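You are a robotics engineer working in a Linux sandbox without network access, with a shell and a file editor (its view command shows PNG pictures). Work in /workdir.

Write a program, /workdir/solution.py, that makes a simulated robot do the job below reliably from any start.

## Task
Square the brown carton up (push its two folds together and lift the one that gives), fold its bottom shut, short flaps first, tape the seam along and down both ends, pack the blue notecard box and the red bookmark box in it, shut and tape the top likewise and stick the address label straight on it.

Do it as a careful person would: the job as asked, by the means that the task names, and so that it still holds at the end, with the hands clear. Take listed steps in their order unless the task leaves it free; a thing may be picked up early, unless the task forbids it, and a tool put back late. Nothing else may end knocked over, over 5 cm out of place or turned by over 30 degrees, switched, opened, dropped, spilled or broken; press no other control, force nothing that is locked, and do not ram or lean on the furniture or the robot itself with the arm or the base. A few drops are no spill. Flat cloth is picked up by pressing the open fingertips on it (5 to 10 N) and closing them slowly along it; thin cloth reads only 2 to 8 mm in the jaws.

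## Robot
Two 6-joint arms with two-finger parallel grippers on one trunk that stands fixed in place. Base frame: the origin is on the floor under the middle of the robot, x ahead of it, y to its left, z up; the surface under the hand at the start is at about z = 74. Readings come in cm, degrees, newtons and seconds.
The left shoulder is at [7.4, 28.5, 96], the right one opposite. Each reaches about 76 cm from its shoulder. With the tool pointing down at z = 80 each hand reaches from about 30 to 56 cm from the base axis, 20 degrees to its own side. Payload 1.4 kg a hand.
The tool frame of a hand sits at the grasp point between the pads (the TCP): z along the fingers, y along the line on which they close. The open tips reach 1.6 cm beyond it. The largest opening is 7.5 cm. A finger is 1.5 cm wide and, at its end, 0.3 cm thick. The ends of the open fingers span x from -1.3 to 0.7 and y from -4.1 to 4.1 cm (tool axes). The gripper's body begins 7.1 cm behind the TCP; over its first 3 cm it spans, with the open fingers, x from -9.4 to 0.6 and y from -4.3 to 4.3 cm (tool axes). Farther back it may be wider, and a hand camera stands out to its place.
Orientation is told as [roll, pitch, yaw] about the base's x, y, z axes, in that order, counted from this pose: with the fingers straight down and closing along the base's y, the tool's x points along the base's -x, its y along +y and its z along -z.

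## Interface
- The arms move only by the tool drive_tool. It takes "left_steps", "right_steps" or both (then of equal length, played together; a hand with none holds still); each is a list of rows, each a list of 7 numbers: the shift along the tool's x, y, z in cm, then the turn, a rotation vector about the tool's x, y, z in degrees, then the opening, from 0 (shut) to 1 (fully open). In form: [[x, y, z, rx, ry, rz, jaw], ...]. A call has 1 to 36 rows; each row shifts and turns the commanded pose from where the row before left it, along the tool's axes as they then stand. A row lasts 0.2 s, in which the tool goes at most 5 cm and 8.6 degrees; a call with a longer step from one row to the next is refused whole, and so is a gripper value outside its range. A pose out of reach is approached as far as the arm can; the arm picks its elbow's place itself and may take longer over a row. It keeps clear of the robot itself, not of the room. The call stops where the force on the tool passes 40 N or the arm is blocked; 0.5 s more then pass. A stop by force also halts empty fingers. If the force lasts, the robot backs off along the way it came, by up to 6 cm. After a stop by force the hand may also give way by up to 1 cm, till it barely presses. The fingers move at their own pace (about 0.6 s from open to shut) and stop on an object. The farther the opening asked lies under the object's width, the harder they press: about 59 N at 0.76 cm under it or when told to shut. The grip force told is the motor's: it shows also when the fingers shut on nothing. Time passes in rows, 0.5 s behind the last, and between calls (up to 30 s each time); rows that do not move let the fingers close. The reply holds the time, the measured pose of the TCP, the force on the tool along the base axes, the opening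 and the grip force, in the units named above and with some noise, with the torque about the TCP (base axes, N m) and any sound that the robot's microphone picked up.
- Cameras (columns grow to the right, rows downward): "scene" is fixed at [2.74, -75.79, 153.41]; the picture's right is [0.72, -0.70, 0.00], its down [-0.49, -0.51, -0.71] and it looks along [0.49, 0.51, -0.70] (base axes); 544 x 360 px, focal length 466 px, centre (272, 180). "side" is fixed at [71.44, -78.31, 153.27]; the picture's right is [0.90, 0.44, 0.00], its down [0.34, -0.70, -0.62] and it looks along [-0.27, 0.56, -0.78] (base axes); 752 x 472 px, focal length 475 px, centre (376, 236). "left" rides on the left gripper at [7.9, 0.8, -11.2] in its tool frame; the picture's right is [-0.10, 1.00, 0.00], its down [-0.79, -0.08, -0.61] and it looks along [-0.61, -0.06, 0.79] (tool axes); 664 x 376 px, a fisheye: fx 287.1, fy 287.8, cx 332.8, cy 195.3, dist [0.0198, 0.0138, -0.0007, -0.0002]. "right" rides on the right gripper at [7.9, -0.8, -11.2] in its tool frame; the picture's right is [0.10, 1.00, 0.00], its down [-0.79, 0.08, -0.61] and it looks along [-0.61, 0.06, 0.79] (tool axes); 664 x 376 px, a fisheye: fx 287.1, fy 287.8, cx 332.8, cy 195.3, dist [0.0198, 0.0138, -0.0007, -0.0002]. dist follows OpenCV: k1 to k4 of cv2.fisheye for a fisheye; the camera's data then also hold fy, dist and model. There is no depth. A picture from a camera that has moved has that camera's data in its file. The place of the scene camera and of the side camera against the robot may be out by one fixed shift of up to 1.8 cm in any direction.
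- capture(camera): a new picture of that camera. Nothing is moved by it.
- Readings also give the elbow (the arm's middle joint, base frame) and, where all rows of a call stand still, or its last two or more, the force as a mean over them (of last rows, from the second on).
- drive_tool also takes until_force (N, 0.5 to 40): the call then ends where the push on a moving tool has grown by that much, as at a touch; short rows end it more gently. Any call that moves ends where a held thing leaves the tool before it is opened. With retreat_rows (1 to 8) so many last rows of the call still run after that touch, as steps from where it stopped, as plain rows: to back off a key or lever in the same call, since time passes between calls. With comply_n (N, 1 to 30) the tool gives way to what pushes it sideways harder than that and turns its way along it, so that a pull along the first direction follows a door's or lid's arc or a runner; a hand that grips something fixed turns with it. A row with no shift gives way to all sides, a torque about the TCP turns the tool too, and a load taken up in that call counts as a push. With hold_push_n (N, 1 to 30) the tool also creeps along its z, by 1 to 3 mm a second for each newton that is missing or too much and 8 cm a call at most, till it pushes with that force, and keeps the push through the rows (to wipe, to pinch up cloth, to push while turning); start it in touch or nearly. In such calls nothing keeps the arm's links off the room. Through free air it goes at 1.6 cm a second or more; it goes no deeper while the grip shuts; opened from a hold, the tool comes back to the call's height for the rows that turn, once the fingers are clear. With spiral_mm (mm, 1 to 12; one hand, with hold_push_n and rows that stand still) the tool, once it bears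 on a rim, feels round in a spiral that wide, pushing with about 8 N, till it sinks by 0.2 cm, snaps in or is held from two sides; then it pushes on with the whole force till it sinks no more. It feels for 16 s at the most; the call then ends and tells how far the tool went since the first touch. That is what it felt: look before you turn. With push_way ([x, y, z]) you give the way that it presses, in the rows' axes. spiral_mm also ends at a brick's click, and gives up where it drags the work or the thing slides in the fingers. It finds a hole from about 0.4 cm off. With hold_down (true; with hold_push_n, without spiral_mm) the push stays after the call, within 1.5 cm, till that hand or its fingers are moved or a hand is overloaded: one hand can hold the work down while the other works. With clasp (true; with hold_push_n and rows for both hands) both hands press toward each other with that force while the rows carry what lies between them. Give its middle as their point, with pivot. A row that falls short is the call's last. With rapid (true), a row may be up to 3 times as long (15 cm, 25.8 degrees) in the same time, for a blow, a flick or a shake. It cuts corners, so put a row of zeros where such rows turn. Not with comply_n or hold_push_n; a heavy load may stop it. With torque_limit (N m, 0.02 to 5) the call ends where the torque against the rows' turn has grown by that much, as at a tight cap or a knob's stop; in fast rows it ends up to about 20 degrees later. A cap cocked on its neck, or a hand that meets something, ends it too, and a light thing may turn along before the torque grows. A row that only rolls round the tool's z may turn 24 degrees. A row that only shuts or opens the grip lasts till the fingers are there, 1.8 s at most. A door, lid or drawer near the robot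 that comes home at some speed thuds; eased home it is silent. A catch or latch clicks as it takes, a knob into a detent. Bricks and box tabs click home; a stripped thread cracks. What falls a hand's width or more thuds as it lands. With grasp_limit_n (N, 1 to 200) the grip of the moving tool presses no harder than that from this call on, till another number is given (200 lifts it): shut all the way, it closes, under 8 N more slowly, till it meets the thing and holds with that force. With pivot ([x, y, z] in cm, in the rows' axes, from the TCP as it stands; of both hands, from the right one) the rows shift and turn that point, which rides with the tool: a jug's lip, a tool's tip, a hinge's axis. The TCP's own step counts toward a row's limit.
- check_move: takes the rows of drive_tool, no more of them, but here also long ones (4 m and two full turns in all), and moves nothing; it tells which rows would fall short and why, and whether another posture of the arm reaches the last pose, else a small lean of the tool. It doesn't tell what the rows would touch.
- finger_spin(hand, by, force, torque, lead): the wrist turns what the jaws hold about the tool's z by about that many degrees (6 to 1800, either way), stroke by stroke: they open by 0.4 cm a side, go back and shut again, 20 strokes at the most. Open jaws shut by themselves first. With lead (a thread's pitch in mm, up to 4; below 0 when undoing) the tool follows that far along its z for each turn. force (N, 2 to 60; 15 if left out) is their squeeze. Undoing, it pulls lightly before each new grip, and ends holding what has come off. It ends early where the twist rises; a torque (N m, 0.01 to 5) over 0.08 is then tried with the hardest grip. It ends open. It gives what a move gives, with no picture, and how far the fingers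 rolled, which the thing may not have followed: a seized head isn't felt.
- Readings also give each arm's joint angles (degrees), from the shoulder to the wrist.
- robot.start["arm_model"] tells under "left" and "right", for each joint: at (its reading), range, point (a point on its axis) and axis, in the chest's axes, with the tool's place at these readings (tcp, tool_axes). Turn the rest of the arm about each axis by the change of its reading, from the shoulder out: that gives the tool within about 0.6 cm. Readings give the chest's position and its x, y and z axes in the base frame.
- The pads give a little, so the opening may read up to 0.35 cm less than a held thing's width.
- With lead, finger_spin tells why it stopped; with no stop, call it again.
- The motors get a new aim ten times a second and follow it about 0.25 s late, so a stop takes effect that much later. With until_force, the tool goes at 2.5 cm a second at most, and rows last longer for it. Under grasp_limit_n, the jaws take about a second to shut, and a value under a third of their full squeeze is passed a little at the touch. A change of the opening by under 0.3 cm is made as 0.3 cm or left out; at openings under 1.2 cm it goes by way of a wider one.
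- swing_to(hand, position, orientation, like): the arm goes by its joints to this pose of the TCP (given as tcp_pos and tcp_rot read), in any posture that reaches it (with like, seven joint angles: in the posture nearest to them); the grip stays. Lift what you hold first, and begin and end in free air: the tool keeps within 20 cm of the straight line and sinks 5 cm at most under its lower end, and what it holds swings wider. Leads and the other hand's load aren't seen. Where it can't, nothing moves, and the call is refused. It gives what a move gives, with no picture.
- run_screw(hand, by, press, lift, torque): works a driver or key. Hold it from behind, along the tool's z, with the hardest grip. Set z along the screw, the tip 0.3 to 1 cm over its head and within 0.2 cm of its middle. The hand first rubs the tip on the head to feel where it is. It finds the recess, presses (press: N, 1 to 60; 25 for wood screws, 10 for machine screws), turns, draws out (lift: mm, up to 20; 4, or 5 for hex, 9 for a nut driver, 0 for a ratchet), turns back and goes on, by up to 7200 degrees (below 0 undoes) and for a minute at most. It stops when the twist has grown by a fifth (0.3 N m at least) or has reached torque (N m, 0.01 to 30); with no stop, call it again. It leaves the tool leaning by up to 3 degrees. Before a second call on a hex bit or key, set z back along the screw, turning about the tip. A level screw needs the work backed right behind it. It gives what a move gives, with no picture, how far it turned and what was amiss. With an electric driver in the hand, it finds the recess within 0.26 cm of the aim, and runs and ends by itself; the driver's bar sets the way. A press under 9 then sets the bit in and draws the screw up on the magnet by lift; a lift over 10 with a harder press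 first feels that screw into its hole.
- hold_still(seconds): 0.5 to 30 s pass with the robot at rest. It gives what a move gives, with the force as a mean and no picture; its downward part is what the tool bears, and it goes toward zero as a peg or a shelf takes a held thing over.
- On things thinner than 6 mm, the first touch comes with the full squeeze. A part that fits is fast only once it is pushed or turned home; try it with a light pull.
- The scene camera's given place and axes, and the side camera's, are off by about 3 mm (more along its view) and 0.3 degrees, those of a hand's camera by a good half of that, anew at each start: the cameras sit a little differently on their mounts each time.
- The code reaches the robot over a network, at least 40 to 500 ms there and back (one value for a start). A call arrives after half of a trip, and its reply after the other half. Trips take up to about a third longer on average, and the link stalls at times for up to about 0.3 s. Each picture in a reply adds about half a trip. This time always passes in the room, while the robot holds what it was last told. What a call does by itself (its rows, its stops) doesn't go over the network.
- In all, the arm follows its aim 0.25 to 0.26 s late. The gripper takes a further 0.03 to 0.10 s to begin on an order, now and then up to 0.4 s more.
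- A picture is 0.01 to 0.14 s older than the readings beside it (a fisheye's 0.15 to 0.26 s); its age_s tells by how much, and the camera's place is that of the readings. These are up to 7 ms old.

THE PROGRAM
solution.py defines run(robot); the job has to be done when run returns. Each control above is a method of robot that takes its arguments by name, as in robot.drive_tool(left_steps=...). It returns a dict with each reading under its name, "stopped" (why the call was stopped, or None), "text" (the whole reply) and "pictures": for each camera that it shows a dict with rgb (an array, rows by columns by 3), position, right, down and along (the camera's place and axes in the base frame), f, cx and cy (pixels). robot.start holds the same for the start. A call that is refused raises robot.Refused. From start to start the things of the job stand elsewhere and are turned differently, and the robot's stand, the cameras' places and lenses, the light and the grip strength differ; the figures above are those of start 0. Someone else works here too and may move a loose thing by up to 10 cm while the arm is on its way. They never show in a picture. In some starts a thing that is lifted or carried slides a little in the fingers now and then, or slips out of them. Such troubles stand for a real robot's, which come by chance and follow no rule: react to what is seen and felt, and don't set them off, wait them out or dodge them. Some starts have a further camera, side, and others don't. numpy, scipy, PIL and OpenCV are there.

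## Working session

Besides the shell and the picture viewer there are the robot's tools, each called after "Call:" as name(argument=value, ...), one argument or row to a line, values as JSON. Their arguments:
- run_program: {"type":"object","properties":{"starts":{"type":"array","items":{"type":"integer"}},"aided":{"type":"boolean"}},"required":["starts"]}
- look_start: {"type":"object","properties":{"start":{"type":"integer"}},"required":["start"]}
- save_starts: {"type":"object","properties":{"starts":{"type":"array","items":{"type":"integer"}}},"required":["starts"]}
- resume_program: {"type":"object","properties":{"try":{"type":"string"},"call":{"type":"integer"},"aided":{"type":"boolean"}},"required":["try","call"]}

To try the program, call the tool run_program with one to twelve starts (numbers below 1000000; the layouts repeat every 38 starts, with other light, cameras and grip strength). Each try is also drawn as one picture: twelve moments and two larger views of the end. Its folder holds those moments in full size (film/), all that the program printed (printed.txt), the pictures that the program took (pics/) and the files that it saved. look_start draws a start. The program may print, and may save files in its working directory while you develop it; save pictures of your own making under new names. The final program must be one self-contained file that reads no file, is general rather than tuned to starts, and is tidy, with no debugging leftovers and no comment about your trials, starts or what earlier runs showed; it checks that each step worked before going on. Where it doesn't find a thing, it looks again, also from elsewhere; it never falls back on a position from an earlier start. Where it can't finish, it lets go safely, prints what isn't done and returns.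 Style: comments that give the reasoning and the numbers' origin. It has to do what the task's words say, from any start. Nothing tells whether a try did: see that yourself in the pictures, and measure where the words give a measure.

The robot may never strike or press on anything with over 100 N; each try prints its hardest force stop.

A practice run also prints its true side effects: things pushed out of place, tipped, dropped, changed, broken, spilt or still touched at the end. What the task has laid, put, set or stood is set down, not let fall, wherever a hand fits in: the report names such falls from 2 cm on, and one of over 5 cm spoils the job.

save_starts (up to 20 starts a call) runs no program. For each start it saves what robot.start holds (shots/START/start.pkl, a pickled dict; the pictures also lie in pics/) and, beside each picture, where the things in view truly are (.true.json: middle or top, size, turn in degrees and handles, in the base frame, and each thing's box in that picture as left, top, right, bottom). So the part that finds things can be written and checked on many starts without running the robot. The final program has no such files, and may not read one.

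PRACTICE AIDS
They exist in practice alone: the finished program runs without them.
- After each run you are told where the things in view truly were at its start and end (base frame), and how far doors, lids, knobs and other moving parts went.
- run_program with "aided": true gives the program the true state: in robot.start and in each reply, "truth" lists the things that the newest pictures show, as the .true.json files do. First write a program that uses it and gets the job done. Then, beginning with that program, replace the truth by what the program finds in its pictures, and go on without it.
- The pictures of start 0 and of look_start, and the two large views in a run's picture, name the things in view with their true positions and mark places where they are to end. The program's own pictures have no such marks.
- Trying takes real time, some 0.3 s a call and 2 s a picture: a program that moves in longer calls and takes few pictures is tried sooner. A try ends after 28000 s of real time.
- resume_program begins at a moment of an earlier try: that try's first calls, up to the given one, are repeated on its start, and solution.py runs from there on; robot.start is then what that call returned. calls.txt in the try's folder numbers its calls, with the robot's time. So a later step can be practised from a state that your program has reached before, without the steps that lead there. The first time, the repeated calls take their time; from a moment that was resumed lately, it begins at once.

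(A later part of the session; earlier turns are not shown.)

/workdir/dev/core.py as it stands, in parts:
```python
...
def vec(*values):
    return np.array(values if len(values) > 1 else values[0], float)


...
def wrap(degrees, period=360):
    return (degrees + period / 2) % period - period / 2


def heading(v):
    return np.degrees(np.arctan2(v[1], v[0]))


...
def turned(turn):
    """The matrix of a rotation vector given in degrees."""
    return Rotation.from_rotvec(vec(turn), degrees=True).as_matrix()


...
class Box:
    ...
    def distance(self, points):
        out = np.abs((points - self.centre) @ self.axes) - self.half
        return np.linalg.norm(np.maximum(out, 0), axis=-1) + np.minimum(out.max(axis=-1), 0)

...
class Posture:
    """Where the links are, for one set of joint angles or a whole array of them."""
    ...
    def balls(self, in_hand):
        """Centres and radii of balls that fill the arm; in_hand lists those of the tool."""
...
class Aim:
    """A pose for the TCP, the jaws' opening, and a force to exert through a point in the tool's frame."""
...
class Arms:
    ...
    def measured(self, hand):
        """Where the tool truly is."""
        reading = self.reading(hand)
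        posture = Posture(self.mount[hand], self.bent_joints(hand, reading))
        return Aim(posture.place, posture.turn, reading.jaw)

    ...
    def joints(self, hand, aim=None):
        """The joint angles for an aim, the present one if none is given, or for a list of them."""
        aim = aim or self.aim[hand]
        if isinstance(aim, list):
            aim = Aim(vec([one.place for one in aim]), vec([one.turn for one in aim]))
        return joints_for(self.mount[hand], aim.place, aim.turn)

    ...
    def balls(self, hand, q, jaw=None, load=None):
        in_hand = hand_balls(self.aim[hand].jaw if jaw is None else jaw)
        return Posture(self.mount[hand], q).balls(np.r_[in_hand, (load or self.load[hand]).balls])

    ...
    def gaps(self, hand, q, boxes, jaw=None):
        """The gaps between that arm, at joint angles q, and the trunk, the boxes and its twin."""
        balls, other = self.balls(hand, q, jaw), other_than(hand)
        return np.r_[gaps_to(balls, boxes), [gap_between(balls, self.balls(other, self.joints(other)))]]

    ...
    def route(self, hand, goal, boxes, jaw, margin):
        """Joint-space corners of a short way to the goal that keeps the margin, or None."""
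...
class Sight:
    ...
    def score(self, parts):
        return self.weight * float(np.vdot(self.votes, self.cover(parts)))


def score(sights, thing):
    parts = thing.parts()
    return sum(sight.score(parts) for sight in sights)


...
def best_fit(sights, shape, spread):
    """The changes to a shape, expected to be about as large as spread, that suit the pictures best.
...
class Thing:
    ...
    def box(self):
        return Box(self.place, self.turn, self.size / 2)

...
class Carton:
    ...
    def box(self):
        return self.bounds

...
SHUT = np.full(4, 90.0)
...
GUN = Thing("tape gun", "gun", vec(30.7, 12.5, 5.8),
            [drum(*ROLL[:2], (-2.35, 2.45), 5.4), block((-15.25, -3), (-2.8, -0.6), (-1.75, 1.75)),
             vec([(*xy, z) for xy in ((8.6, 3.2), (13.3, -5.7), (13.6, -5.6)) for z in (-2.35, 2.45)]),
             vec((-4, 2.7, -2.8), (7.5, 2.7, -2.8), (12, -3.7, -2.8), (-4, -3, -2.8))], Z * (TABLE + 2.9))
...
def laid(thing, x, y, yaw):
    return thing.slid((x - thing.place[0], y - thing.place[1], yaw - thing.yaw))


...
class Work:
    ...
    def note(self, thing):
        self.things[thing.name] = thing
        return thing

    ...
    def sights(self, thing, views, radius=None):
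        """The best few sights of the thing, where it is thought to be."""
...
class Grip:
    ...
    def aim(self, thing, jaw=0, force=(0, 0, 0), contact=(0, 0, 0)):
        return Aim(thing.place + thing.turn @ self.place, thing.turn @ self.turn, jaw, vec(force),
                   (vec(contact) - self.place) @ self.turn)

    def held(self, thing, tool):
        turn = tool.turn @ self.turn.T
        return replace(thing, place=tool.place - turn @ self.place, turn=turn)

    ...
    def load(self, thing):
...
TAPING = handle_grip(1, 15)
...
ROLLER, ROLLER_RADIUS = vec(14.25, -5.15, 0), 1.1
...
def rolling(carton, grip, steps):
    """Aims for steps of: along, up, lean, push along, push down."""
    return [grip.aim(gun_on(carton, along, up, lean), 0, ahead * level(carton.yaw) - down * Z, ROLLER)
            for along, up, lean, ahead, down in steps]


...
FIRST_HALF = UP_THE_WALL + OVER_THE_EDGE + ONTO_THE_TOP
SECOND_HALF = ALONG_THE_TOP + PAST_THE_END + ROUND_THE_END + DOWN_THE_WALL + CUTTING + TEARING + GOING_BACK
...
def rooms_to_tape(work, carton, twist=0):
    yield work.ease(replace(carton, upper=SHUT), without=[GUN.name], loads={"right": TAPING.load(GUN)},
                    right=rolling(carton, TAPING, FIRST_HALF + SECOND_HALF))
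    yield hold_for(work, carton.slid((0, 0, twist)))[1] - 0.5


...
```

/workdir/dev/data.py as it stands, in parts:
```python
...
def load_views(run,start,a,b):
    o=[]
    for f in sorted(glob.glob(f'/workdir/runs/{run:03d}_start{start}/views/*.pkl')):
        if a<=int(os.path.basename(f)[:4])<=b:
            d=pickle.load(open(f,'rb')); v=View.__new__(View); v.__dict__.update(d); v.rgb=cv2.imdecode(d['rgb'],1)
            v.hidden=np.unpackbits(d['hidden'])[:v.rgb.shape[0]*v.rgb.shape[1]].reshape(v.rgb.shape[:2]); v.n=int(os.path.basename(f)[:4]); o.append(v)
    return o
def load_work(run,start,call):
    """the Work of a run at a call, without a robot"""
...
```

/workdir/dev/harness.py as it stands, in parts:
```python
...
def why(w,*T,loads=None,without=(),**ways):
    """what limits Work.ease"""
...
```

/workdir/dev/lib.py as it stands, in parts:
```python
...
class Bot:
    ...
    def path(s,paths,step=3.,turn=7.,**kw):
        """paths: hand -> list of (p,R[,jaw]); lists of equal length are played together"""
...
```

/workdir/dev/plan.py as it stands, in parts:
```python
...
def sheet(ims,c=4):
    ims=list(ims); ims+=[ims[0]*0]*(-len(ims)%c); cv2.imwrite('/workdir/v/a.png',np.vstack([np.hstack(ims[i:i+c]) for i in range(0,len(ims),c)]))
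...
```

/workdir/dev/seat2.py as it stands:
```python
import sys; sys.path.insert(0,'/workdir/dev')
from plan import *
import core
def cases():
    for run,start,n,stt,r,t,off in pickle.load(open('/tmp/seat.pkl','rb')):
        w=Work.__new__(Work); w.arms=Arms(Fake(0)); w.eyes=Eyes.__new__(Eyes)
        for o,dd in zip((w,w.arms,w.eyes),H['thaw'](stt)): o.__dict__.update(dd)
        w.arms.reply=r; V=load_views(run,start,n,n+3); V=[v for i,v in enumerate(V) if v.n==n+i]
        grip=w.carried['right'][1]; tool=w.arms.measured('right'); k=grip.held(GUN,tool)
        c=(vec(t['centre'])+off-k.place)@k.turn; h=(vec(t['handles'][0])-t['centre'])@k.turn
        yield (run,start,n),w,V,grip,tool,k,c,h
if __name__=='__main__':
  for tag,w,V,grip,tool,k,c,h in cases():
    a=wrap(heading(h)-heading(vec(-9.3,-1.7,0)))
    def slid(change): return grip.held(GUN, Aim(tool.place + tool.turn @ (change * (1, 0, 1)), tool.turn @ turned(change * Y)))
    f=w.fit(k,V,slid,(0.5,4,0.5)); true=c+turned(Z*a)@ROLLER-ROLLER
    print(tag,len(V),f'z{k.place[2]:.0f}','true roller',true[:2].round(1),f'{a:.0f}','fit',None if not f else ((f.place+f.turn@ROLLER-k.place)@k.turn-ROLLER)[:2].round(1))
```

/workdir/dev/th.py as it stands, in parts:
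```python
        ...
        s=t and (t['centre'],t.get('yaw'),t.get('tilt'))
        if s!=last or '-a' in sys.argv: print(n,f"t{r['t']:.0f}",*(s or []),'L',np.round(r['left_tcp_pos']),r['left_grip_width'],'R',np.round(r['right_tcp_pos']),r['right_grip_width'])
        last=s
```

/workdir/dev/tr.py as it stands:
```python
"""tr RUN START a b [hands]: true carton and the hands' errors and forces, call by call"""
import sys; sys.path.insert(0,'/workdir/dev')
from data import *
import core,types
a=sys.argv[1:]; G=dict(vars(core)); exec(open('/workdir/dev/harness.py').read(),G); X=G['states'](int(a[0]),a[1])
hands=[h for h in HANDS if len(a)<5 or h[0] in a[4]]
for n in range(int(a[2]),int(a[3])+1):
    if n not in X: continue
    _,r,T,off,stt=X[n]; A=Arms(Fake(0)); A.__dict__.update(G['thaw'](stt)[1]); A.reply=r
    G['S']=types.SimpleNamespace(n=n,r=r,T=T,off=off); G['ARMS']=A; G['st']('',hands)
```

```bash
cd /workdir && cat dev/seat.py; grep -n "^GUN = " -A5 src/30_shapes.py; ls -d runs/*/views | sed 's/_start.*//' | uniq -c | tr '\n' ' '
```

```text
"""moments at which the held gun is looked at -> /tmp/seat.pkl"""
import sys; sys.path.insert(0,'/workdir/dev')
from plan import *
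import re
out=[]
for d in sorted(glob.glob('/workdir/runs/0[89][0-9]_start*')):
    run,start=map(int,re.findall(r'(\d+)_start(\d+)',d)[0])
    if run<84 or not os.path.exists(d+'/states.pkl') or not os.path.isdir(d+'/views'): continue
    names=sorted(os.listdir(d+'/views')); S=H['states'](run,start)
    for i,f in enumerate(names[:-2]):
        n=int(f[:4])
        if 'left' in f and names[i+1]==f'{n+1:04d}_right.pkl' and n in S:
            w=Work.__new__(Work); w.arms=Arms(Fake(0)); w.eyes=Eyes.__new__(Eyes)
            _,r,T,off,stt=S[n]
            for o,dd in zip((w,w.arms,w.eyes),H['thaw'](stt)): o.__dict__.update(dd)
            w.arms.reply=r
            if 'right' in getattr(w,'carried',{}) and 'red tape gun' in S[n+2][2]:
                T=S[n+2][2]; out.append((run,start,n,stt,r,T['red tape gun'],off))
pickle.dump(out,open('/tmp/seat.pkl','wb')); print(len(out)); print(out[0][5])
279:GUN = Thing("tape gun", "gun", vec(30.7, 12.5, 5.8),
280-            [drum(*ROLL[:2], (-2.35, 2.45), 5.4), block((-15.25, -3), (-2.8, -0.6), (-1.75, 1.75)),
281-             vec([(*xy, z) for xy in ((8.6, 3.2), (13.3, -5.7), (13.6, -5.6)) for z in (-2.35, 2.45)]),
282-             vec((-4, 2.7, -2.8), (7.5, 2.7, -2.8), (12, -3.7, -2.8), (-4, -3, -2.8))], Z * (TABLE + 2.9))
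283-# What the roll looks like from above, however the gun lies: at least this patch.
284-ANY_ROLL = Thing(GUN.name, "gun", vec(9, 9, 2), [drum(0, 0, (-1, 1), 4.5)], Z * (TABLE + 4.3))
      1 runs/055       1 runs/056       1 runs/057       1 runs/058       1 runs/059       1 runs/060       1 runs/063       1 runs/064       1 runs/065       1 runs/066       1 runs/067       1 runs/068       1 runs/069       1 runs/070       4 runs/072       1 runs/073       1 runs/075       1 runs/077       1 runs/078       1 runs/079       1 runs/080       1 runs/081       1 runs/082       1 runs/083       1 runs/084       6 runs/086       6 runs/087       1 runs/089       1 runs/090       1 runs/091       6 runs/092       1 runs/093       6 runs/094       1 runs/095       1 runs/096       8 runs/097      10 runs/098      12 runs/099      12 runs/100      12 runs/101      10 runs/102       3 runs/104      12 runs/106      12 runs/107       1 runs/108      12 runs/109       1 runs/110       2 runs/112 
```

```bash
cd /workdir && sed -i "s#runs/0\[89\]\[0-9\]_start\*#runs/[01]*_start*#; s/run<84/run<97/" dev/seat.py && time python3 dev/seat.py && cat > dev/seat3.py <<'E'
import sys; sys.path.insert(0,'/workdir/dev')
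from seat2 import *
part=int(sys.argv[1])
for i,(tag,w,V,grip,tool,k,c,h) in enumerate(cases()):
    if i%2!=part: continue
    a=wrap(heading(h)-heading(vec(-9.3,-1.7,0))); true=c+turned(Z*a)@ROLLER-ROLLER
    def slid(change): return grip.held(GUN, Aim(tool.place + tool.turn @ (change * (1, 0, 1)), tool.turn @ turned(change * Y)))
    S=w.sights(k,V); s0=score(S,k); o=[]
    for turn in (0,4):
        f=best_fit(S,slid,vec(.5,turn,.5)); o.append(f'{score(S,f)-s0:4.0f} {((f.place+f.turn@ROLLER-k.place)@k.turn-ROLLER)[:2].round(1)}')
    print(tag,len(V),f'z{k.place[2]:.0f}','true',true[:2].round(1),f'{a:.0f}',f's0 {s0:.0f}',*o,flush=True)
E
(timeout 550 python3 dev/seat3.py 0 > /tmp/s0.txt & timeout 550 python3 dev/seat3.py 1 > /tmp/s1.txt; wait); cat /tmp/s0.txt /tmp/s1.txt | wc -l
```

```text
410
{'name': 'red tape gun', 'centre': [55.4, -40.7, 94.4], 'size': [30.7, 12.5, 5.8], 'yaw': 126.0, 'tilt': 90, 'foot_top_z': [78.3, 110.5], 'handles': [[57.8, -44.0, 103.0]]}
410
real	0m25.678s
user	0m24.968s
sys	0m0.847s
```

```bash
cd /workdir && cat > /tmp/b.py <<'E'
import re,numpy as np
R=[]
for l in open('/tmp/s0.txt').readlines()+open('/tmp/s1.txt').readlines():
    v=[float(x) for x in re.findall(r'-?\d+\.?\d*',l.replace('s0',''))]
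    R.append((v,l.strip()))
A=np.array([v for v,l in R]); 
tr=np.hypot(A[:,5],A[:,6]); 
print('true slide pct',np.percentile(tr,[50,75,90,95,99]))
ch=np.argmax(np.c_[np.zeros(len(A)),A[:,9]-60,A[:,12]-150],axis=1)
est=np.where(ch[:,None]==0,0,np.where(ch[:,None]==1,A[:,10:12],A[:,13:15]))
err=np.hypot(*(est-A[:,5:7]).T)
for i in np.argsort(-tr):
    if ch[i] or tr[i]>0.9: print(R[i][1],'->',ch[i],round(err[i],1))
E
python3 /tmp/b.py
```

```text
true slide pct [0.28284271 0.4        0.64031242 0.90053842 1.21543713]
(107, 121, 539) 4 z81 true [1.7 0. ] 0 s0 532  258 [1.7 0. ]  286 [ 1.5 -0. ] -> 1 0.0
(106, 116, 282) 4 z81 true [1.4 0.2] -0 s0 77   95 [ 1.2 -0. ]   99 [ 1.2 -0. ] -> 1 0.3
(106, 108, 290) 4 z96 true [-1.3  0.1] 0 s0 379   33 [-0.5 -0. ]   41 [-0.6 -0. ] -> 0 1.3
(104, 108, 291) 4 z95 true [-1.3  0.1] 0 s0 352   74 [-1.1  0. ]   84 [-1.3  0. ] -> 1 0.2
(97, 46, 309) 4 z81 true [1.2 0.2] 0 s0 681  182 [1. 0.]  187 [1. 0.] -> 1 0.3
(106, 108, 327) 4 z81 true [-1.2  0.1] -0 s0 853   90 [-1.  0.]   89 [-1.  0.] -> 1 0.2
(104, 108, 328) 4 z81 true [-1.2  0. ] -0 s0 863   85 [-1.1  0. ]   91 [-1.  0.] -> 1 0.1
(100, 23, 494) 3 z81 true [1.1 0.3] 0 s0 135   78 [1. 0.]   93 [1.4 0. ] -> 1 0.3
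(98, 44, 560) 4 z81 true [1.  0.4] 1 s0 756  100 [ 0.8 -0. ]  111 [0.7 0. ] -> 1 0.4
(102, 10, 602) 4 z81 true [1.  0.4] 0 s0 412  182 [1.1 0. ]  187 [ 1. -0.] -> 1 0.4
(107, 125, 523) 4 z82 true [1.  0.3] 0 s0 740  231 [ 0.9 -0. ]  233 [ 0.9 -0. ] -> 1 0.3
(98, 40, 258) 4 z81 true [0.9 0.5] 1 s0 761   95 [ 0.7 -0. ]   94 [ 0.8 -0. ] -> 1 0.5
(106, 108, 572) 4 z81 true [-1.   0.1] -0 s0 875   64 [-0.8  0. ]   63 [-0.8 -0. ] -> 1 0.2
(106, 108, 535) 4 z87 true [-1.   0.1] 0 s0 434   56 [-0.9  0. ]   63 [-0.9  0. ] -> 0 1.0
(101, 10, 261) 3 z82 true [0.9 0.4] 0 s0 388  151 [ 1. -0.]  162 [ 1. -0.] -> 1 0.4
(100, 34, 511) 3 z81 true [0.9 0.3] 1 s0 169   24 [ 0.3 -0. ]   25 [0.3 0. ] -> 0 0.9
(99, 14, 584) 3 z82 true [0.8 0.5] 1 s0 253  290 [0.8 0. ]  466 [0.2 0. ] -> 2 0.8
(98, 49, 501) 3 z80 true [0.8 0.5] 1 s0 146  184 [ 1.1 -0. ]  195 [ 0.5 -0. ] -> 1 0.6
(107, 130, 583) 4 z81 true [0.8 0.5] 1 s0 490  230 [1.2 0. ]  312 [0.8 0. ] -> 1 0.6
(97, 46, 547) 4 z81 true [0.9 0.2] 0 s0 785   85 [ 0.6 -0. ]   89 [0.6 0. ] -> 1 0.4
(104, 108, 537) 4 z87 true [-0.9 -0.1] -0 s0 529   54 [-0.8  0. ]   60 [-0.8  0. ] -> 0 0.9
(99, 14, 494) 3 z81 true [0.8 0.2] 0 s0 650  109 [ 0.9 -0. ]  113 [0.7 0. ] -> 1 0.2
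(101, 29, 574) 4 z81 true [0.7 0.4] 0 s0 791  221 [0.6 0. ]  247 [0.5 0. ] -> 1 0.4
(97, 50, 272) 4 z81 true [0.6 0.5] 1 s0 1137  123 [0.4 0. ]  122 [ 0.4 -0. ] -> 1 0.5
(107, 124, 521) 4 z82 true [0.6 0.4] 0 s0 653  120 [ 0.7 -0. ]  121 [ 0.5 -0. ] -> 1 0.4
(98, 40, 340) 4 z81 true [0.5 0.5] 0 s0 520  129 [ 0.5 -0. ]  164 [0.7 0. ] -> 1 0.5
(107, 124, 276) 4 z81 true [0.5 0.5] 0 s0 681   84 [0.5 0. ]   84 [0.5 0. ] -> 1 0.5
(106, 112, 315) 4 z81 true [0.6 0.3] 0 s0 522   83 [0.7 0. ]   82 [ 0.5 -0. ] -> 1 0.3
(99, 21, 261) 4 z81 true [0.5 0.3] 0 s0 394   91 [0.9 0. ]  112 [0.8 0. ] -> 1 0.5
(99, 14, 683) 3 z82 true [0.5 0.2] 1 s0 271  282 [0.5 0. ]  440 [-0.1 -0. ] -> 2 0.6
(99, 19, 279) 4 z81 true [0.5 0.2] 0 s0 589   89 [ 0.6 -0. ]  104 [ 0.6 -0. ] -> 1 0.2
(100, 24, 306) 4 z81 true [-0.   0.5] 1 s0 837  113 [-0.1 -0. ]  131 [-0.2  0. ] -> 1 0.5
(102, 7, 406) 4 z81 true [ 0.5 -0. ] -0 s0 787   63 [ 0.4 -0. ]   64 [0.4 0. ] -> 1 0.1
(101, 31, 543) 4 z82 true [0.3 0.3] 1 s0 832  105 [0. 0.]  107 [ 0. -0.] -> 1 0.4
(107, 121, 293) 4 z82 true [0.4 0.1] 0 s0 361   76 [0.1 0. ]   78 [0.1 0. ] -> 1 0.3
(110, 138, 686) 4 z82 true [0.1 0.4] 1 s0 659  165 [-0.1 -0. ]  179 [-0.2 -0. ] -> 1 0.4
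(109, 140, 730) 4 z81 true [0.3 0.2] -0 s0 1026  112 [ 0.4 -0. ]  168 [ 0.4 -0. ] -> 1 0.2
(109, 136, 296) 4 z82 true [0.3 0.2] -0 s0 672   88 [-0. -0.]   91 [-0. -0.] -> 1 0.4
(107, 130, 258) 4 z94 true [-0.3 -0.2] -0 s0 408   72 [-0.3 -0. ]  115 [-0.5 -0. ] -> 1 0.2
(112, 146, 421) 4 z94 true [0.1 0.3] 1 s0 199   87 [-2.2  0. ]  133 [-0.4  0. ] -> 1 2.3
(100, 31, 538) 4 z81 true [0.3 0.1] 0 s0 858   77 [ 0.3 -0. ]  102 [ 0.1 -0. ] -> 1 0.1
(109, 136, 566) 4 z81 true [0.1 0.3] -0 s0 712   77 [-0.1 -0. ]   85 [-0.1 -0. ] -> 1 0.4
(109, 136, 259) 4 z94 true [ 0.3 -0.1] -0 s0 116  125 [0.2 0. ]  194 [0.2 0. ] -> 1 0.1
(109, 135, 522) 4 z88 true [0.3 0.1] 0 s0 451  147 [0.4 0. ]  214 [ 0.3 -0. ] -> 1 0.1
(107, 125, 486) 4 z88 true [ 0.3 -0. ] -0 s0 586   84 [ 0.3 -0. ]   89 [ 0.3 -0. ] -> 1 0.0
(106, 118, 252) 4 z95 true [-0.3  0. ] 0 s0 378   77 [-0.3 -0. ]   79 [-0.3 -0. ] -> 1 0.0
(101, 31, 506) 4 z88 true [0.2 0.2] 0 s0 406   85 [ 0. -0.]   82 [ 0.3 -0. ] -> 1 0.3
(106, 115, 503) 4 z82 true [ 0.2 -0.1] -0 s0 814   64 [ 0.2 -0. ]   75 [ 0.1 -0. ] -> 1 0.1
(109, 135, 559) 4 z82 true [0.2 0.1] -0 s0 442  182 [0.4 0. ]  225 [ 0.3 -0. ] -> 1 0.2
(107, 126, 545) 4 z81 true [0.2 0.1] -0 s0 1113   67 [0.4 0. ]   69 [ 0.4 -0. ] -> 1 0.2
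(110, 138, 440) 4 z81 true [0.1 0.2] 0 s0 685  107 [-0.1 -0. ]  121 [-0.2 -0. ] -> 1 0.3
(110, 138, 649) 4 z88 true [0.  0.2] 0 s0 414   78 [ 0. -0.]  102 [-0.1 -0. ] -> 1 0.2
(106, 112, 560) 4 z81 true [-0.1  0.1] -0 s0 476   88 [0.1 0. ]  106 [-0.4  0. ] -> 1 0.2
(102, 24, 551) 4 z81 true [0.  0.1] -1 s0 885   83 [ 0. -0.]   96 [-0.1 -0. ] -> 1 0.1
(106, 115, 466) 4 z88 true [ 0.1 -0. ] -0 s0 865   62 [-0.  0.]   69 [-0.  0.] -> 1 0.1
(99, 19, 559) 4 z81 true [-0.  0.] -0 s0 618   69 [ 0.1 -0. ]   98 [ 0. -0.] -> 1 0.1
(107, 121, 254) 4 z94 true [-0. -0.] -1 s0 299  113 [-0.1 -0. ]  157 [-0.2  0. ] -> 1 0.1
(99, 21, 470) 4 z88 true [-0. -0.] -0 s0 391   99 [0. 0.]   97 [ 0. -0.] -> 1 0.0
```

```bash
cd /workdir && cat src/75_turn.py | sed -n 1,75p; python3 dev/tr.py 112 146 478 530 | awk 'NR==1 || $0!=p {print} {p=$0}' | cut -c1-170 | awk '{k=$2$3$4$5; if(k!=q || NR%4==0) print; q=k}'
```

```text
# ---------------------------------------------------------------- turning the carton over

# Ways to set a hand against an end wall: its slant off the wall's normal, the side that it comes
# from (0: the shut end, 90: the near long wall), and its roll. In all, the idle finger clears the carton.
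CLASPS = [(*way, roll) for way in ((40, 60), (40, 75), (40, 45), (50, 60), (50, 75), (30, 60), (30, 75), (30, 45),
                                   (30, 20), (30, 0), (40, 0), (60, 60), (60, 75)) for roll in (90, 270)]
# The wrists follow the tipping carton only this far. The table then turns it on between the pads.
FOLLOWED = 60


def clasping(carton, hand, style, force=0.0, off=0.0):
    """Only the pads have much friction, so the open jaws straddle the corner and one pad's edge presses."""
    (slant, around, roll), (d, n, u) = style, carton.turn.T
    around += max(0, np.degrees(np.arccos(min(1, u[2]))) - FOLLOWED)
    out, whence = d if hand == "left" else -d, u * cos(around) + n * sin(around)
    turn = axes(-out * cos(slant) - whence * sin(slant), whence) @ turned(Z * roll)
    pad = -np.sign(whence @ turn[:, 1]) * OPENING / 2 * Y
    point = carton.place + (4 if slant < 55 else 5) * n + out * ((LENGTH + CARD) / 2 + off)
    return replace(tips_at(point - turn @ pad, turn, 1, -force * out), contact=TIP + pad)


def at_foot(tube, hand, style, force=0.0, off=0.0):
    """Shut fingertips low against a short wall, clear of it if it overhangs, and of the table, on which they would jam."""
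    (slant, roll), side = style, 1 if hand == "left" else -1
    out, tilt = side * level(tube.yaw), 38 + max(0, side * (tube.corner - 90))
    point = tube.walls()[0][3] + out * (LENGTH / 2 + off) + 1.5 * Z
    return tips_at(point, pointing(heading(-out) + slant, tilt, roll), 0, -force * out)


def clasp_style(work, hand, poses):
    """The best way for that hand to press on the carton, as a function like the two above, and the room left."""
    def rate(style):
        way = [style(pose) for pose in poses]
        ends = [style(pose, off=2.5) for pose in (poses[0], poses[-1])]
        return min(work.ease(without=["carton"], **{hand: way + ends}), work.ease(poses[0], **{hand: way[0]}))

    # Unless an end is shut, a squeeze anywhere but at the foot would shear the lying tube.
    firm = max(*poses[0].upper, *poses[0].lower) > 65
    pressing, styles = (clasping, CLASPS) if firm else (at_foot, [(0, 90), (0, -90), (-25, 90), (25, -90)])
    return roomiest((partial(pressing, hand=hand, style=style) for style in styles), rate)


def rooms_to_clasp(work, poses):
    yield work.passage(poses)
    for hand in HANDS[::-1]:
        yield clasp_style(work, hand, poses)[1]


def clasp(work, poses):
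    """Take the carton between both hands through the poses."""
    arms, styles = work.arms, {hand: clasp_style(work, hand, poses)[0] for hand in HANDS}

    def both(carton, force=0.0, off=0.0):
        return {hand: styles[hand](carton, force=force, off=off) for hand in HANDS}

    work.travel(**both(poses[0], 0, 2.5))
    # It weighs 1 N; 8 N gives friction to spare and leaves the walls flat.
    arms.move(step=1, **together([both(poses[0], force) for force in (0, 8)]))
    arms.move(step=1, turn=3, **together([both(pose, 8) for pose in poses]))
    arms.move(step=1, **together([both(poses[-1]), both(poses[-1], 0, 2.5)]))
    work.note(poses[-1])


def laying(standing):
    """The carton on its way from standing on its open flaps to lying with them towards the robot.

    It is turned in the air, set on the far flap's edge, and laid over that edge.
    """
    way = [standing]
    for angle, away, clear in ((0, 0, 1.5), (15, 0, 1.5), (30, -1, 1.5), (45, -2, 1.5), (FOLLOWED, -3, 0.5),
                               (70, -1, 0), (80, 1, 0), (90, 3, -0.2)):
        pose = tipped(standing.place + away * level(standing.yaw - 90), standing.yaw, angle - 90, 90)
        way.append(replace(pose, upper=SHUT,
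#478  c[37.2 -8.3 86.1] hd120 dz0.00 th90 sh87 B:89,89,53,53 T:0,0,1,1 L e[-0.1 0.1 0.1] F[0.0 -0.4 -0.4] w5.1 R e[0.1 -0.0 -0.2] F[-0.4 -0.5 1.3] w5.3
#481  c[37.2 -8.3 86.1] hd120 dz0.00 th90 sh87 B:89,89,53,53 T:0,0,1,1 L e[-0.1 0.1 0.1] F[0.0 -0.3 -0.4] w5.1 R e[-0.0 -0.1 -0.2] F[0.2 0.3 0.3] w5.3
#485  c[37.2 -8.3 86.1] hd120 dz0.00 th90 sh87 B:89,89,53,53 T:0,0,1,1 L e[-0.1 0.1 0.1] F[0.0 -0.3 -0.4] w5.1 R e[-0.0 -0.1 -0.2] F[0.1 0.3 0.3] w5.3
#489  c[37.2 -8.3 86.1] hd120 dz0.00 th90 sh87 B:89,89,53,53 T:0,0,1,1 L e[-0.0 0.1 -0.1] F[0.5 -0.8 -0.4] w7.5 R e[0.0 -0.1 -0.1] F[0.2 0.4 0.1] w7.5
#490  c[37.1 -8.4 86.1] hd120 dz0.00 th90 sh87 B:89,89,52,53 T:0,0,1,1 L e[-0.0 0.1 -0.2] F[0.0 -0.5 0.0] w7.5 R e[0.0 -0.1 -0.1] F[0.1 0.3 0.1] w7.5
#491  c[37.2 -8.8 86.9] hd123 dz0.08 th90 sh90 B:87,87,50,52 T:0,0,0,1 L e[0.5 -0.3 1.2] F[3.8 -7.7 -1.7] w7.5 R e[0.3 -0.6 -0.3] F[-3.6 9.0 -0.3] w7.5
#492  c[44.9 -15.7 87.0] hd135 dz0.09 th90 sh90 B:87,87,50,52 T:0,0,0,1 L e[0.0 -0.4 1.3] F[6.5 -8.0 -2.2] w7.5 R e[0.2 -0.5 -0.3] F[-5.6 7.4 0.1] w7.5
#493  c[44.7 -15.5 86.1] hd137 dz0.00 th90 sh90 B:87,87,50,51 T:0,0,0,1 L e[-0.2 0.0 -0.4] F[-0.6 1.6 1.4] w7.5 R e[-0.2 0.1 -0.1] F[0.0 -0.1 0.2] w7.5
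#497  c[44.7 -15.5 86.1] hd137 dz0.00 th90 sh90 B:87,87,50,51 T:0,0,0,1 L e[-0.2 -0.0 -0.2] F[0.5 0.0 2.3] w7.5 R e[0.1 -0.1 -0.1] F[-0.2 0.1 0.3] w7.5
#501  c[44.7 -15.5 86.1] hd137 dz0.00 th90 sh90 B:87,87,50,51 T:0,0,0,1 L e[-0.2 -0.0 -0.2] F[0.5 0.0 2.3] w7.5 R e[0.1 -0.1 -0.1] F[-0.2 0.1 0.3] w7.5
#505  c[44.7 -15.5 86.1] hd137 dz0.00 th90 sh90 B:87,87,50,51 T:0,0,0,1 L e[-0.2 0.2 -0.0] F[0.1 -0.2 -0.2] w7.5 R e[0.1 0.1 0.0] F[-0.3 -0.1 0.3] w7.5
#509  c[44.7 -15.5 86.1] hd137 dz0.00 th90 sh90 B:87,87,50,51 T:0,0,0,1 L e[-0.2 0.1 -0.0] F[0.1 -0.2 -0.2] w7.5 R e[0.1 0.1 0.0] F[-0.3 -0.1 0.3] w7.5
#513  c[44.7 -15.5 86.1] hd137 dz0.00 th90 sh90 B:87,87,50,51 T:0,0,0,1 L e[0.0 -0.2 -0.5] F[-0.3 1.0 1.3] w7.5 R e[-0.0 -0.1 -0.1] F[0.1 0.1 0.1] w7.5
#517  c[44.7 -15.5 86.1] hd137 dz0.00 th90 sh90 B:87,87,50,51 T:0,0,0,1 L e[-0.2 -0.2 0.0] F[0.2 0.2 0.0] w7.5 R e[-0.2 -0.1 -0.2] F[0.5 0.6 0.3] w7.5
#519  c[44.7 -15.6 86.1] hd137 dz0.00 th90 sh90 B:87,87,51,51 T:0,0,0,1 L e[0.2 0.1 0.4] F[1.3 -1.9 -1.6] w7.5 R e[-0.2 -0.1 -0.2] F[0.5 0.5 0.2] w7.5
#520  c[44.7 -15.4 86.1] hd136 dz0.00 th90 sh90 B:87,87,51,51 T:0,0,0,1 L e[0.1 0.2 0.1] F[6.7 -7.0 -1.1] w7.5 R e[-0.1 -0.1 -0.4] F[-6.0 5.7 0.8] w7.5
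#521  c[45.4 -15.1 86.1] hd130 dz0.00 th90 sh90 B:87,87,51,51 T:0,0,0,1 L e[0.1 -0.1 0.0] F[4.3 -5.1 0.9] w7.5 R e[-0.0 -0.2 -0.4] F[-5.3 6.8 0.6] w7.5
#522  c[45.1 -14.7 86.1] hd129 dz0.00 th90 sh90 B:87,87,51,51 T:0,0,0,1 L e[0.1 -0.1 -0.1] F[-1.4 1.8 1.5] w7.5 R e[-0.1 0.2 0.1] F[0.4 -0.4 -0.2] w7.5
#523  c[39.2 -1.0 86.1] hd47 dz0.00 th90 sh89 B:88,87,53,51 T:0,0,1,-0 L e[-0.2 0.0 -0.2] F[0.3 -0.3 2.4] w7.5 R e[-0.1 0.2 0.1] F[0.2 -0.4 -0.1] w7.5
#525  c[39.2 -1.0 86.1] hd47 dz0.00 th90 sh89 B:88,87,53,51 T:0,0,1,-0 L e[-0.2 0.0 -0.2] F[0.5 -0.0 2.3] w7.5 R e[0.2 0.1 -0.1] F[-0.7 -0.6 1.0] w7.5
#529  c[39.2 -1.0 86.1] hd47 dz0.00 th90 sh89 B:88,87,53,51 T:0,0,1,-0 L e[-0.2 0.0 -0.2] F[0.6 -0.1 2.2] w7.5 R e[0.2 0.1 -0.1] F[-0.7 -0.6 1.1] w7.5
```

```bash
cd /workdir && sed -n 76,104p src/75_turn.py; cat > /tmp/a.py <<'E'
import sys; sys.path.insert(0,'/workdir/dev')
from plan import *
for n in (494,502,523,524):
    w=load_work(112,'146',n); c=w.carton; print(n,c.place,round(c.yaw),c.upper, 'tape',np.array(list(rooms_to_tape(w,c))))
    print('  ',why(w,replace(c,upper=SHUT),without=[GUN.name],loads={'right':TAPING.load(GUN)},right=rolling(c,TAPING,FIRST_HALF+SECOND_HALF)))
    a=w.arms; q=a.joints('left',a.measured('left')); print('  q',q,'gap',a.gaps('left',q,[c.box(),replace(c,upper=SHUT).box()]), a.reply.get('left_grip_width'))
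w=load_work(112,'146',502); c=w.carton
for yaw in (112,118,124,130,135):
    print(yaw)
    for x in (39,41,43,45,47):
        print('  ',x,' '.join('%5.1f'%min(list(rooms_to_tape(w,laid(c,x,y,yaw)))) for y in range(-26,-3,2)))
E
python3 /tmp/a.py
```

```text
                           place=pose.place + (TABLE + clear - np.concatenate(replace(pose, upper=SHUT).parts())[:, 2].min()) * Z))
    return way


def slide(work, what, spots, rate):
    """Slide the carton between both hands to the nearest of the spots that suits."""
    def rooms_at(place):
        yield work.over_table(place.box().corners()) + 3
        yield work.gap_round(place) + 1
        yield from rate(place)
        yield from (room + 0.5 for room in rooms_to_clasp(work, sliding(work.carton, place)))

    clasp(work, sliding(work.carton, choose_place(what, work.carton, spots, rooms_at)))
    work.inspect()


def lay_down(work):
    """Slide the carton to where both hands can tip it over and one can then raise it, and tip it."""
    def rate(standing):
        way = laying(standing)
        yield from rooms_to_clasp(work, way)
        yield room_to_pinch(work, way[-1])

    for enough in (1.5, 0.5):
        if least(rate(work.carton)) < enough:
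            slide(work, "tip the carton over", product(work.edge + np.arange(9, 28, 3), range(-22, 0, 4), (95, 85, 105)), rate)
    standing = work.carton
    clasp(work, laying(standing))
    check(work.inspect(otherwise=[standing]).turn[2, 1] > 0.9, "the carton has not tipped over")
494 [ 45.33 -15.    86.2 ] 130 [86. 86. 45. 45.] tape [3.08 1.68]
   rJ5=68@29:5.1 rb61-label@19:7.9
  q [ 45.61 -19.26 126.57  69.04  -0.62  -5.69] gap [ 4.18 16.74 44.98 45.77 52.53] 7.49
502 [ 44.67 -15.51  86.2 ] 136 [86. 86. 45. 45.] tape [-5.27 -5.77]
   rJ3=14@27:-0.3 rb17-trunk@17:8.6
  q [-38.26  26.21  58.18  66.58 -14.08 -44.48] gap [21.45 20.64  8.16 12.92 12.93] 7.49
523 [ 45.33 -15.    86.2 ] 130 [86. 86. 45. 45.] tape [3.08 1.68]
   rJ5=68@29:5.1 rb61-label@19:7.9
  q [ 43.49 -18.36 126.65  66.93   0.83  -4.7 ] gap [ 3.93 17.2  45.01 45.72 53.08] 7.49
524 [ 45.33 -15.    86.2 ] 130 [86. 86. 45. 45.] tape [3.08 1.68]
   rJ5=68@29:5.1 rb61-label@19:7.9
  q [ 50.25 -20.12 125.58  74.75   0.31   0.14] gap [ 5.12 16.12 44.89 45.88 52.22] 7.49
112
   39   0.9   0.3  -0.4  -1.4  -1.5  -1.6  -2.0  -1.8  -1.6  -1.5  -1.6  -2.6
   41   0.3  -0.2  -0.8  -1.6  -1.9  -1.9  -1.6  -1.5  -1.6  -1.5  -1.9  -2.6
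   43   0.0  -0.6  -1.4  -1.7  -1.7  -1.7  -1.6  -1.7  -1.7  -1.7  -2.2  -1.7
   45  -0.0  -0.9  -1.5  -1.5  -1.6  -1.5  -1.5  -1.6  -1.7  -2.4  -2.6  -3.1
   47  -0.3  -1.0  -1.6  -1.5  -1.6  -1.7  -1.6  -2.2  -2.5  -2.9  -3.1  -2.0
118
   39   1.6   1.4   1.4   1.0   0.4  -0.4  -1.0  -1.8  -2.7  -1.6  -1.5  -1.7
   41   1.5   1.4   1.2   0.7  -0.1  -1.0  -1.5  -2.2  -3.0  -1.5  -1.5  -1.5
   43   1.4   1.3   1.2   0.4  -0.5  -1.3  -1.6  -2.7  -1.6  -1.7  -1.6  -1.6
   45   1.4   1.3   0.6  -0.1  -0.7  -1.4  -2.0  -1.7  -1.7  -1.6  -1.8  -1.6
   47  -0.2   0.9   0.2  -0.5  -1.1  -1.5  -1.7  -1.7  -1.6  -1.5  -1.8  -1.5
124
   39   1.9   2.1   2.1   2.1   1.6   1.6   1.4   1.0   0.1  -1.1  -2.2  -1.6
   41   0.0   2.1   2.0   1.7   1.5   1.4   1.0   0.3  -0.6  -1.4  -2.5  -1.7
   43  -5.8   1.1   1.7   1.5   1.4   1.3   0.5  -0.3  -1.1  -1.7  -1.6  -1.7
   45  -5.3  -5.3   1.4   1.5   1.4   0.8  -0.1  -0.8  -1.5  -2.0  -1.6  -1.7
   47  -5.3  -5.3  -5.3   1.1   1.3   0.6  -0.4  -1.3  -1.7  -1.9  -1.6  -1.8
130
   39  -5.8  -5.8   2.1   2.1   2.1   2.1   2.1   2.1   2.1   1.6   0.3  -1.0
   41  -5.8  -5.8  -0.0   2.1   2.1   2.1   2.1   2.1   1.8   1.2   0.2  -1.2
   43  -5.8  -5.8  -5.8   0.3   2.1   2.1   2.0   1.7   1.7   1.0  -0.1  -1.0
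   45  -5.3  -5.3  -5.8  -5.8  -0.1   1.9   1.7   1.5   1.0   0.6   0.0  -1.4
   47  -5.3  -5.3  -5.3  -5.3  -5.3  -5.8   0.9   1.4   0.5   0.1  -0.8  -1.9
135
   39  -5.8  -5.8  -5.8   0.0   2.2   2.2   2.2   2.2   2.2   2.2   2.1   1.4
   41  -5.8  -5.8  -5.8  -5.8   0.3   2.2   2.2   2.2   2.2   2.0   2.0   1.1
   43  -5.8  -5.8  -5.8  -5.8  -5.8  -0.2   1.9   2.2   2.2   2.1   1.6   0.9
   45  -5.3  -5.8  -5.8  -5.8  -5.8  -5.8  -5.8   0.5   2.1   1.7   1.6   0.8
   47  -5.3  -5.3  -5.3  -5.3  -5.8  -5.8  -5.8  -5.8  -5.8  -0.1   1.1   0.5
```

```bash
cd /workdir && sed -n 518,526p runs/112_start146/calls.txt; cat > /tmp/a.py <<'E'
import sys; sys.path.insert(0,'/workdir/dev')
from plan import *
for n in (493,522):
    w=load_work(112,'146',n); w2=load_work(112,'146',n+1); a=w.arms; c=w2.carton; w.note(c)
    print(n,'aim q',a.joints('left'),'->',w2.arms.joints('left'),a.aim['left'].jaw,w2.arms.aim['left'].jaw)
    boxes=w.boxes()+[replace(c,upper=SHUT).box()]
    R=a.route('left',w2.arms.joints('left'),boxes,1,3); print(R)
    q=np.concatenate([np.linspace(x,y,12) for x,y in zip(R,R[1:])])
    cs,r=a.balls('left',q,1)
    for b in (c.box(),replace(c,upper=SHUT).box()):
        g=b.distance(cs)-r; print(g.min(axis=1),g.argmin(axis=1))
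    print(Posture(a.mount['left'],q).place[:8])
E
python3 /tmp/a.py; sed -n '/^class Carton/,/^def lying_carton/p' src/30_shapes.py; grep -n "class Box" -A22 src/*.py | head -40
```

```text
518 1045.5 s drive_tool
519 1047.0 s drive_tool
520 1049.4 s drive_tool
521 1051.4 s drive_tool
522 1053.7 s drive_tool
523 1061.7 s drive_tool
524 1062.9 s drive_tool
525 1069.5 s drive_tool
526 1070.5 s hold_still
493 aim q [-47.26  17.46 134.79 -32.    -2.2  -90.48] -> [ 45.25 -18.75 125.94  69.3   -0.36  -5.88] 1 1
[array([-47.26,  17.46, 134.79, -32.  ,  -2.2 , -90.48]), array([-30.06,   2.2 , 135.46, -10.93, -10.92, -68.23]), array([ 45.25, -18.75, 125.94,  69.3 ,  -0.36,  -5.88])]
[-1.55 -1.21 -0.82 -0.4   0.06  0.56  1.1   1.67  2.28  2.91  3.58  4.28  4.28  7.29 11.97 16.94 21.8  26.41 30.61 34.46 37.91 40.91 43.46 44.99] [32 32 32 32 32 32 32 32 32 32 32 32 32 32 32 32 32 33 33 33 33 33 33  0]
[ 1.3   1.56  1.81  2.08  2.41  2.8   3.24  3.74  4.28  4.86  5.49  6.15  6.15  8.14 12.31 17.08 21.87 26.46 30.74 34.57 38.02 41.05 43.64 45.78] [32 32 32 32 32 32 32 32 32 32 32 32 32 32 32 32 32 32 33 33 33 33 33 33]
[[34.11 -7.85 90.25]
 [34.66 -6.91 90.53]
 [35.17 -5.95 90.8 ]
 [35.63 -4.97 91.08]
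 [36.05 -3.97 91.36]
 [36.44 -2.96 91.64]
 [36.78 -1.94 91.92]
 [37.08 -0.91 92.2 ]]
522 aim q [-55.09  16.06 134.3  -31.08  14.45 -76.95] -> [ 43.27 -18.25 126.    67.26   0.47  -4.73] 1 1
[array([-55.09,  16.06, 134.3 , -31.08,  14.45, -76.95]), array([ -7.61, -18.88, 130.13,  19.34, -53.07, -42.73]), array([ 43.27, -18.25, 126.  ,  67.26,   0.47,  -4.73])]
[-1.56 -0.98 -0.13  0.99  2.44  4.38  6.61  9.05 11.65 14.38 16.73 18.9  18.9  19.82 20.49 22.16 24.58 27.49 30.65 33.9  37.12 40.04 42.81 45.01] [32 32 32 32 32 32 32 32 32 32 38 38 38 32 32 32 32 32 32 32 32 33 33  0]
[ 0.95  1.86  2.93  4.32  6.02  7.78  9.6  11.63 13.82 16.12 18.49 20.89 20.89 21.98 23.1  24.23 26.13 28.59 31.4  34.38 37.41 40.38 43.09 45.62] [32 32 32 32 32 38 38 38 38 38 38 38 38 38 32 32 32 32 32 32 32 32 33 33]
[[33.05 -8.74 90.  ]
 [34.01 -7.13 90.99]
 [34.75 -5.37 92.07]
 [35.24 -3.51 93.25]
 [35.5  -1.57 94.51]
 [35.51  0.4  95.87]
 [35.29  2.39 97.31]
 [34.84  4.35 98.83]]
class Carton:
    """The axes run along the long walls, across them, and through the tube to its upper end.

    Walls and flaps are counted: short at +x, short at -x, long at +y, long at -y.
    A flap is at 0 degrees in line with its wall and at 90 when shut.
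    """
    place: np.ndarray
    turn: np.ndarray
    corner: float = 90.0
    upper: np.ndarray = field(default_factory=lambda: np.zeros(4))
    lower: np.ndarray = field(default_factory=lambda: np.zeros(4))
    name = "carton"
    material = "card"

    def walls(self):
        """Each wall's middle, the direction along it and its inward normal."""
        d, n, _ = self.turn.T
        short, out = n * sin(self.corner) - d * cos(self.corner), d * sin(self.corner) + n * cos(self.corner)
        middles = self.place + vec(d * LENGTH, -d * LENGTH, short * WIDTH, -short * WIDTH) / 2
        return middles, vec(short, short, d, d), vec(-out, out, -n, n)

    def parts(self):
        middles, along, inward = self.walls()
        u = self.turn[:, 2]
        plates = [(middles, along * vec(WIDTH, WIDTH, LENGTH, LENGTH)[:, None], CREASE[:, None] * 2 * u, inward)]
        for end, angles in ((u, self.upper[:, None]), (-u, self.lower[:, None])):
            reach = (end * cos(angles) + inward * sin(angles)) * FLAP[:, None]
            plates.append((middles + CREASE[:, None] * end + reach / 2, along * FLAP_WIDTH[:, None], reach,
                           inward * cos(angles) - end * sin(angles)))
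        signs = block((-0.5, 0.5), (-0.5, 0.5), (-CARD / 2, CARD / 2))
        return [part for centres, *edges in plates for part in centres[:, None] + signs @ np.stack(edges, axis=1)]

    def hinge(self, k):
        """The middle of an upper flap's crease, and the way in which it folds."""
        middles, _, inward = self.walls()
        return middles[k] + CREASE[k] * self.turn[:, 2], inward[k]

    def box(self):
        return self.bounds

    @cached_property
    def bounds(self):
        corners = (np.concatenate(self.parts()) - self.place) @ self.turn
        low, high = corners.min(axis=0), corners.max(axis=0)
        return Box(self.place + self.turn @ (low + high) / 2, self.turn, (high - low) / 2)

    def slid(self, change):
        return replace(self, place=self.place + (*change[:2], 0), turn=turned(Z * change[2]) @ self.turn)

    def bent(self, change):
        """Slid, with its corner angle changed, and the upper flaps if the change goes on."""
        corner = self.corner + change[3]
        rise = self.turn[2, 1] * WIDTH / 2 * (sin(corner) - sin(self.corner))
        return replace(self, place=self.place + rise * Z, corner=corner,
                       upper=self.upper + (change[4:] if len(change) > 4 else 0)).slid(change)

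    @property
    def yaw(self):
        return heading(self.turn[:, 0])


def lying_carton(place, yaw, corner):
src/00_head.py:91:class Box:
src/00_head.py-92-    centre: np.ndarray
src/00_head.py-93-    axes: np.ndarray
src/00_head.py-94-    half: np.ndarray
src/00_head.py-95-
src/00_head.py-96-    def distance(self, points):
src/00_head.py-97-        out = np.abs((points - self.centre) @ self.axes) - self.half
src/00_head.py-98-        return np.linalg.norm(np.maximum(out, 0), axis=-1) + np.minimum(out.max(axis=-1), 0)
src/00_head.py-99-
src/00_head.py-100-    def corners(self):
src/00_head.py-101-        signs = vec([(x, y, z) for x in (-1, 1) for y in (-1, 1) for z in (-1, 1)])
src/00_head.py-102-        return self.centre + (signs * self.half) @ self.axes.T
src/00_head.py-103-
src/00_head.py-104-
src/00_head.py-105-def on_table(place, yaw, size):
src/00_head.py-106-    return Box(vec(place[0], place[1], TABLE + size[2] / 2), turned(Z * yaw), vec(size) / 2)
src/00_head.py-107-
src/00_head.py-108-
```

```bash
cd /workdir && cat > /tmp/a.py <<'E'
import sys; sys.path.insert(0,'/workdir/dev')
from plan import *
V=load_views(112,'146',505,531); print([(v.n,v.camera) for v in V])
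ims=[cv2.resize(v.rgb[...,::-1],(520,330)) for v in V][-8:]
sheet(ims,4)
E
python3 /tmp/a.py
```

```text
[(507, 'right'), (509, 'scene'), (510, 'side'), (527, 'right'), (529, 'scene'), (530, 'side')]
```

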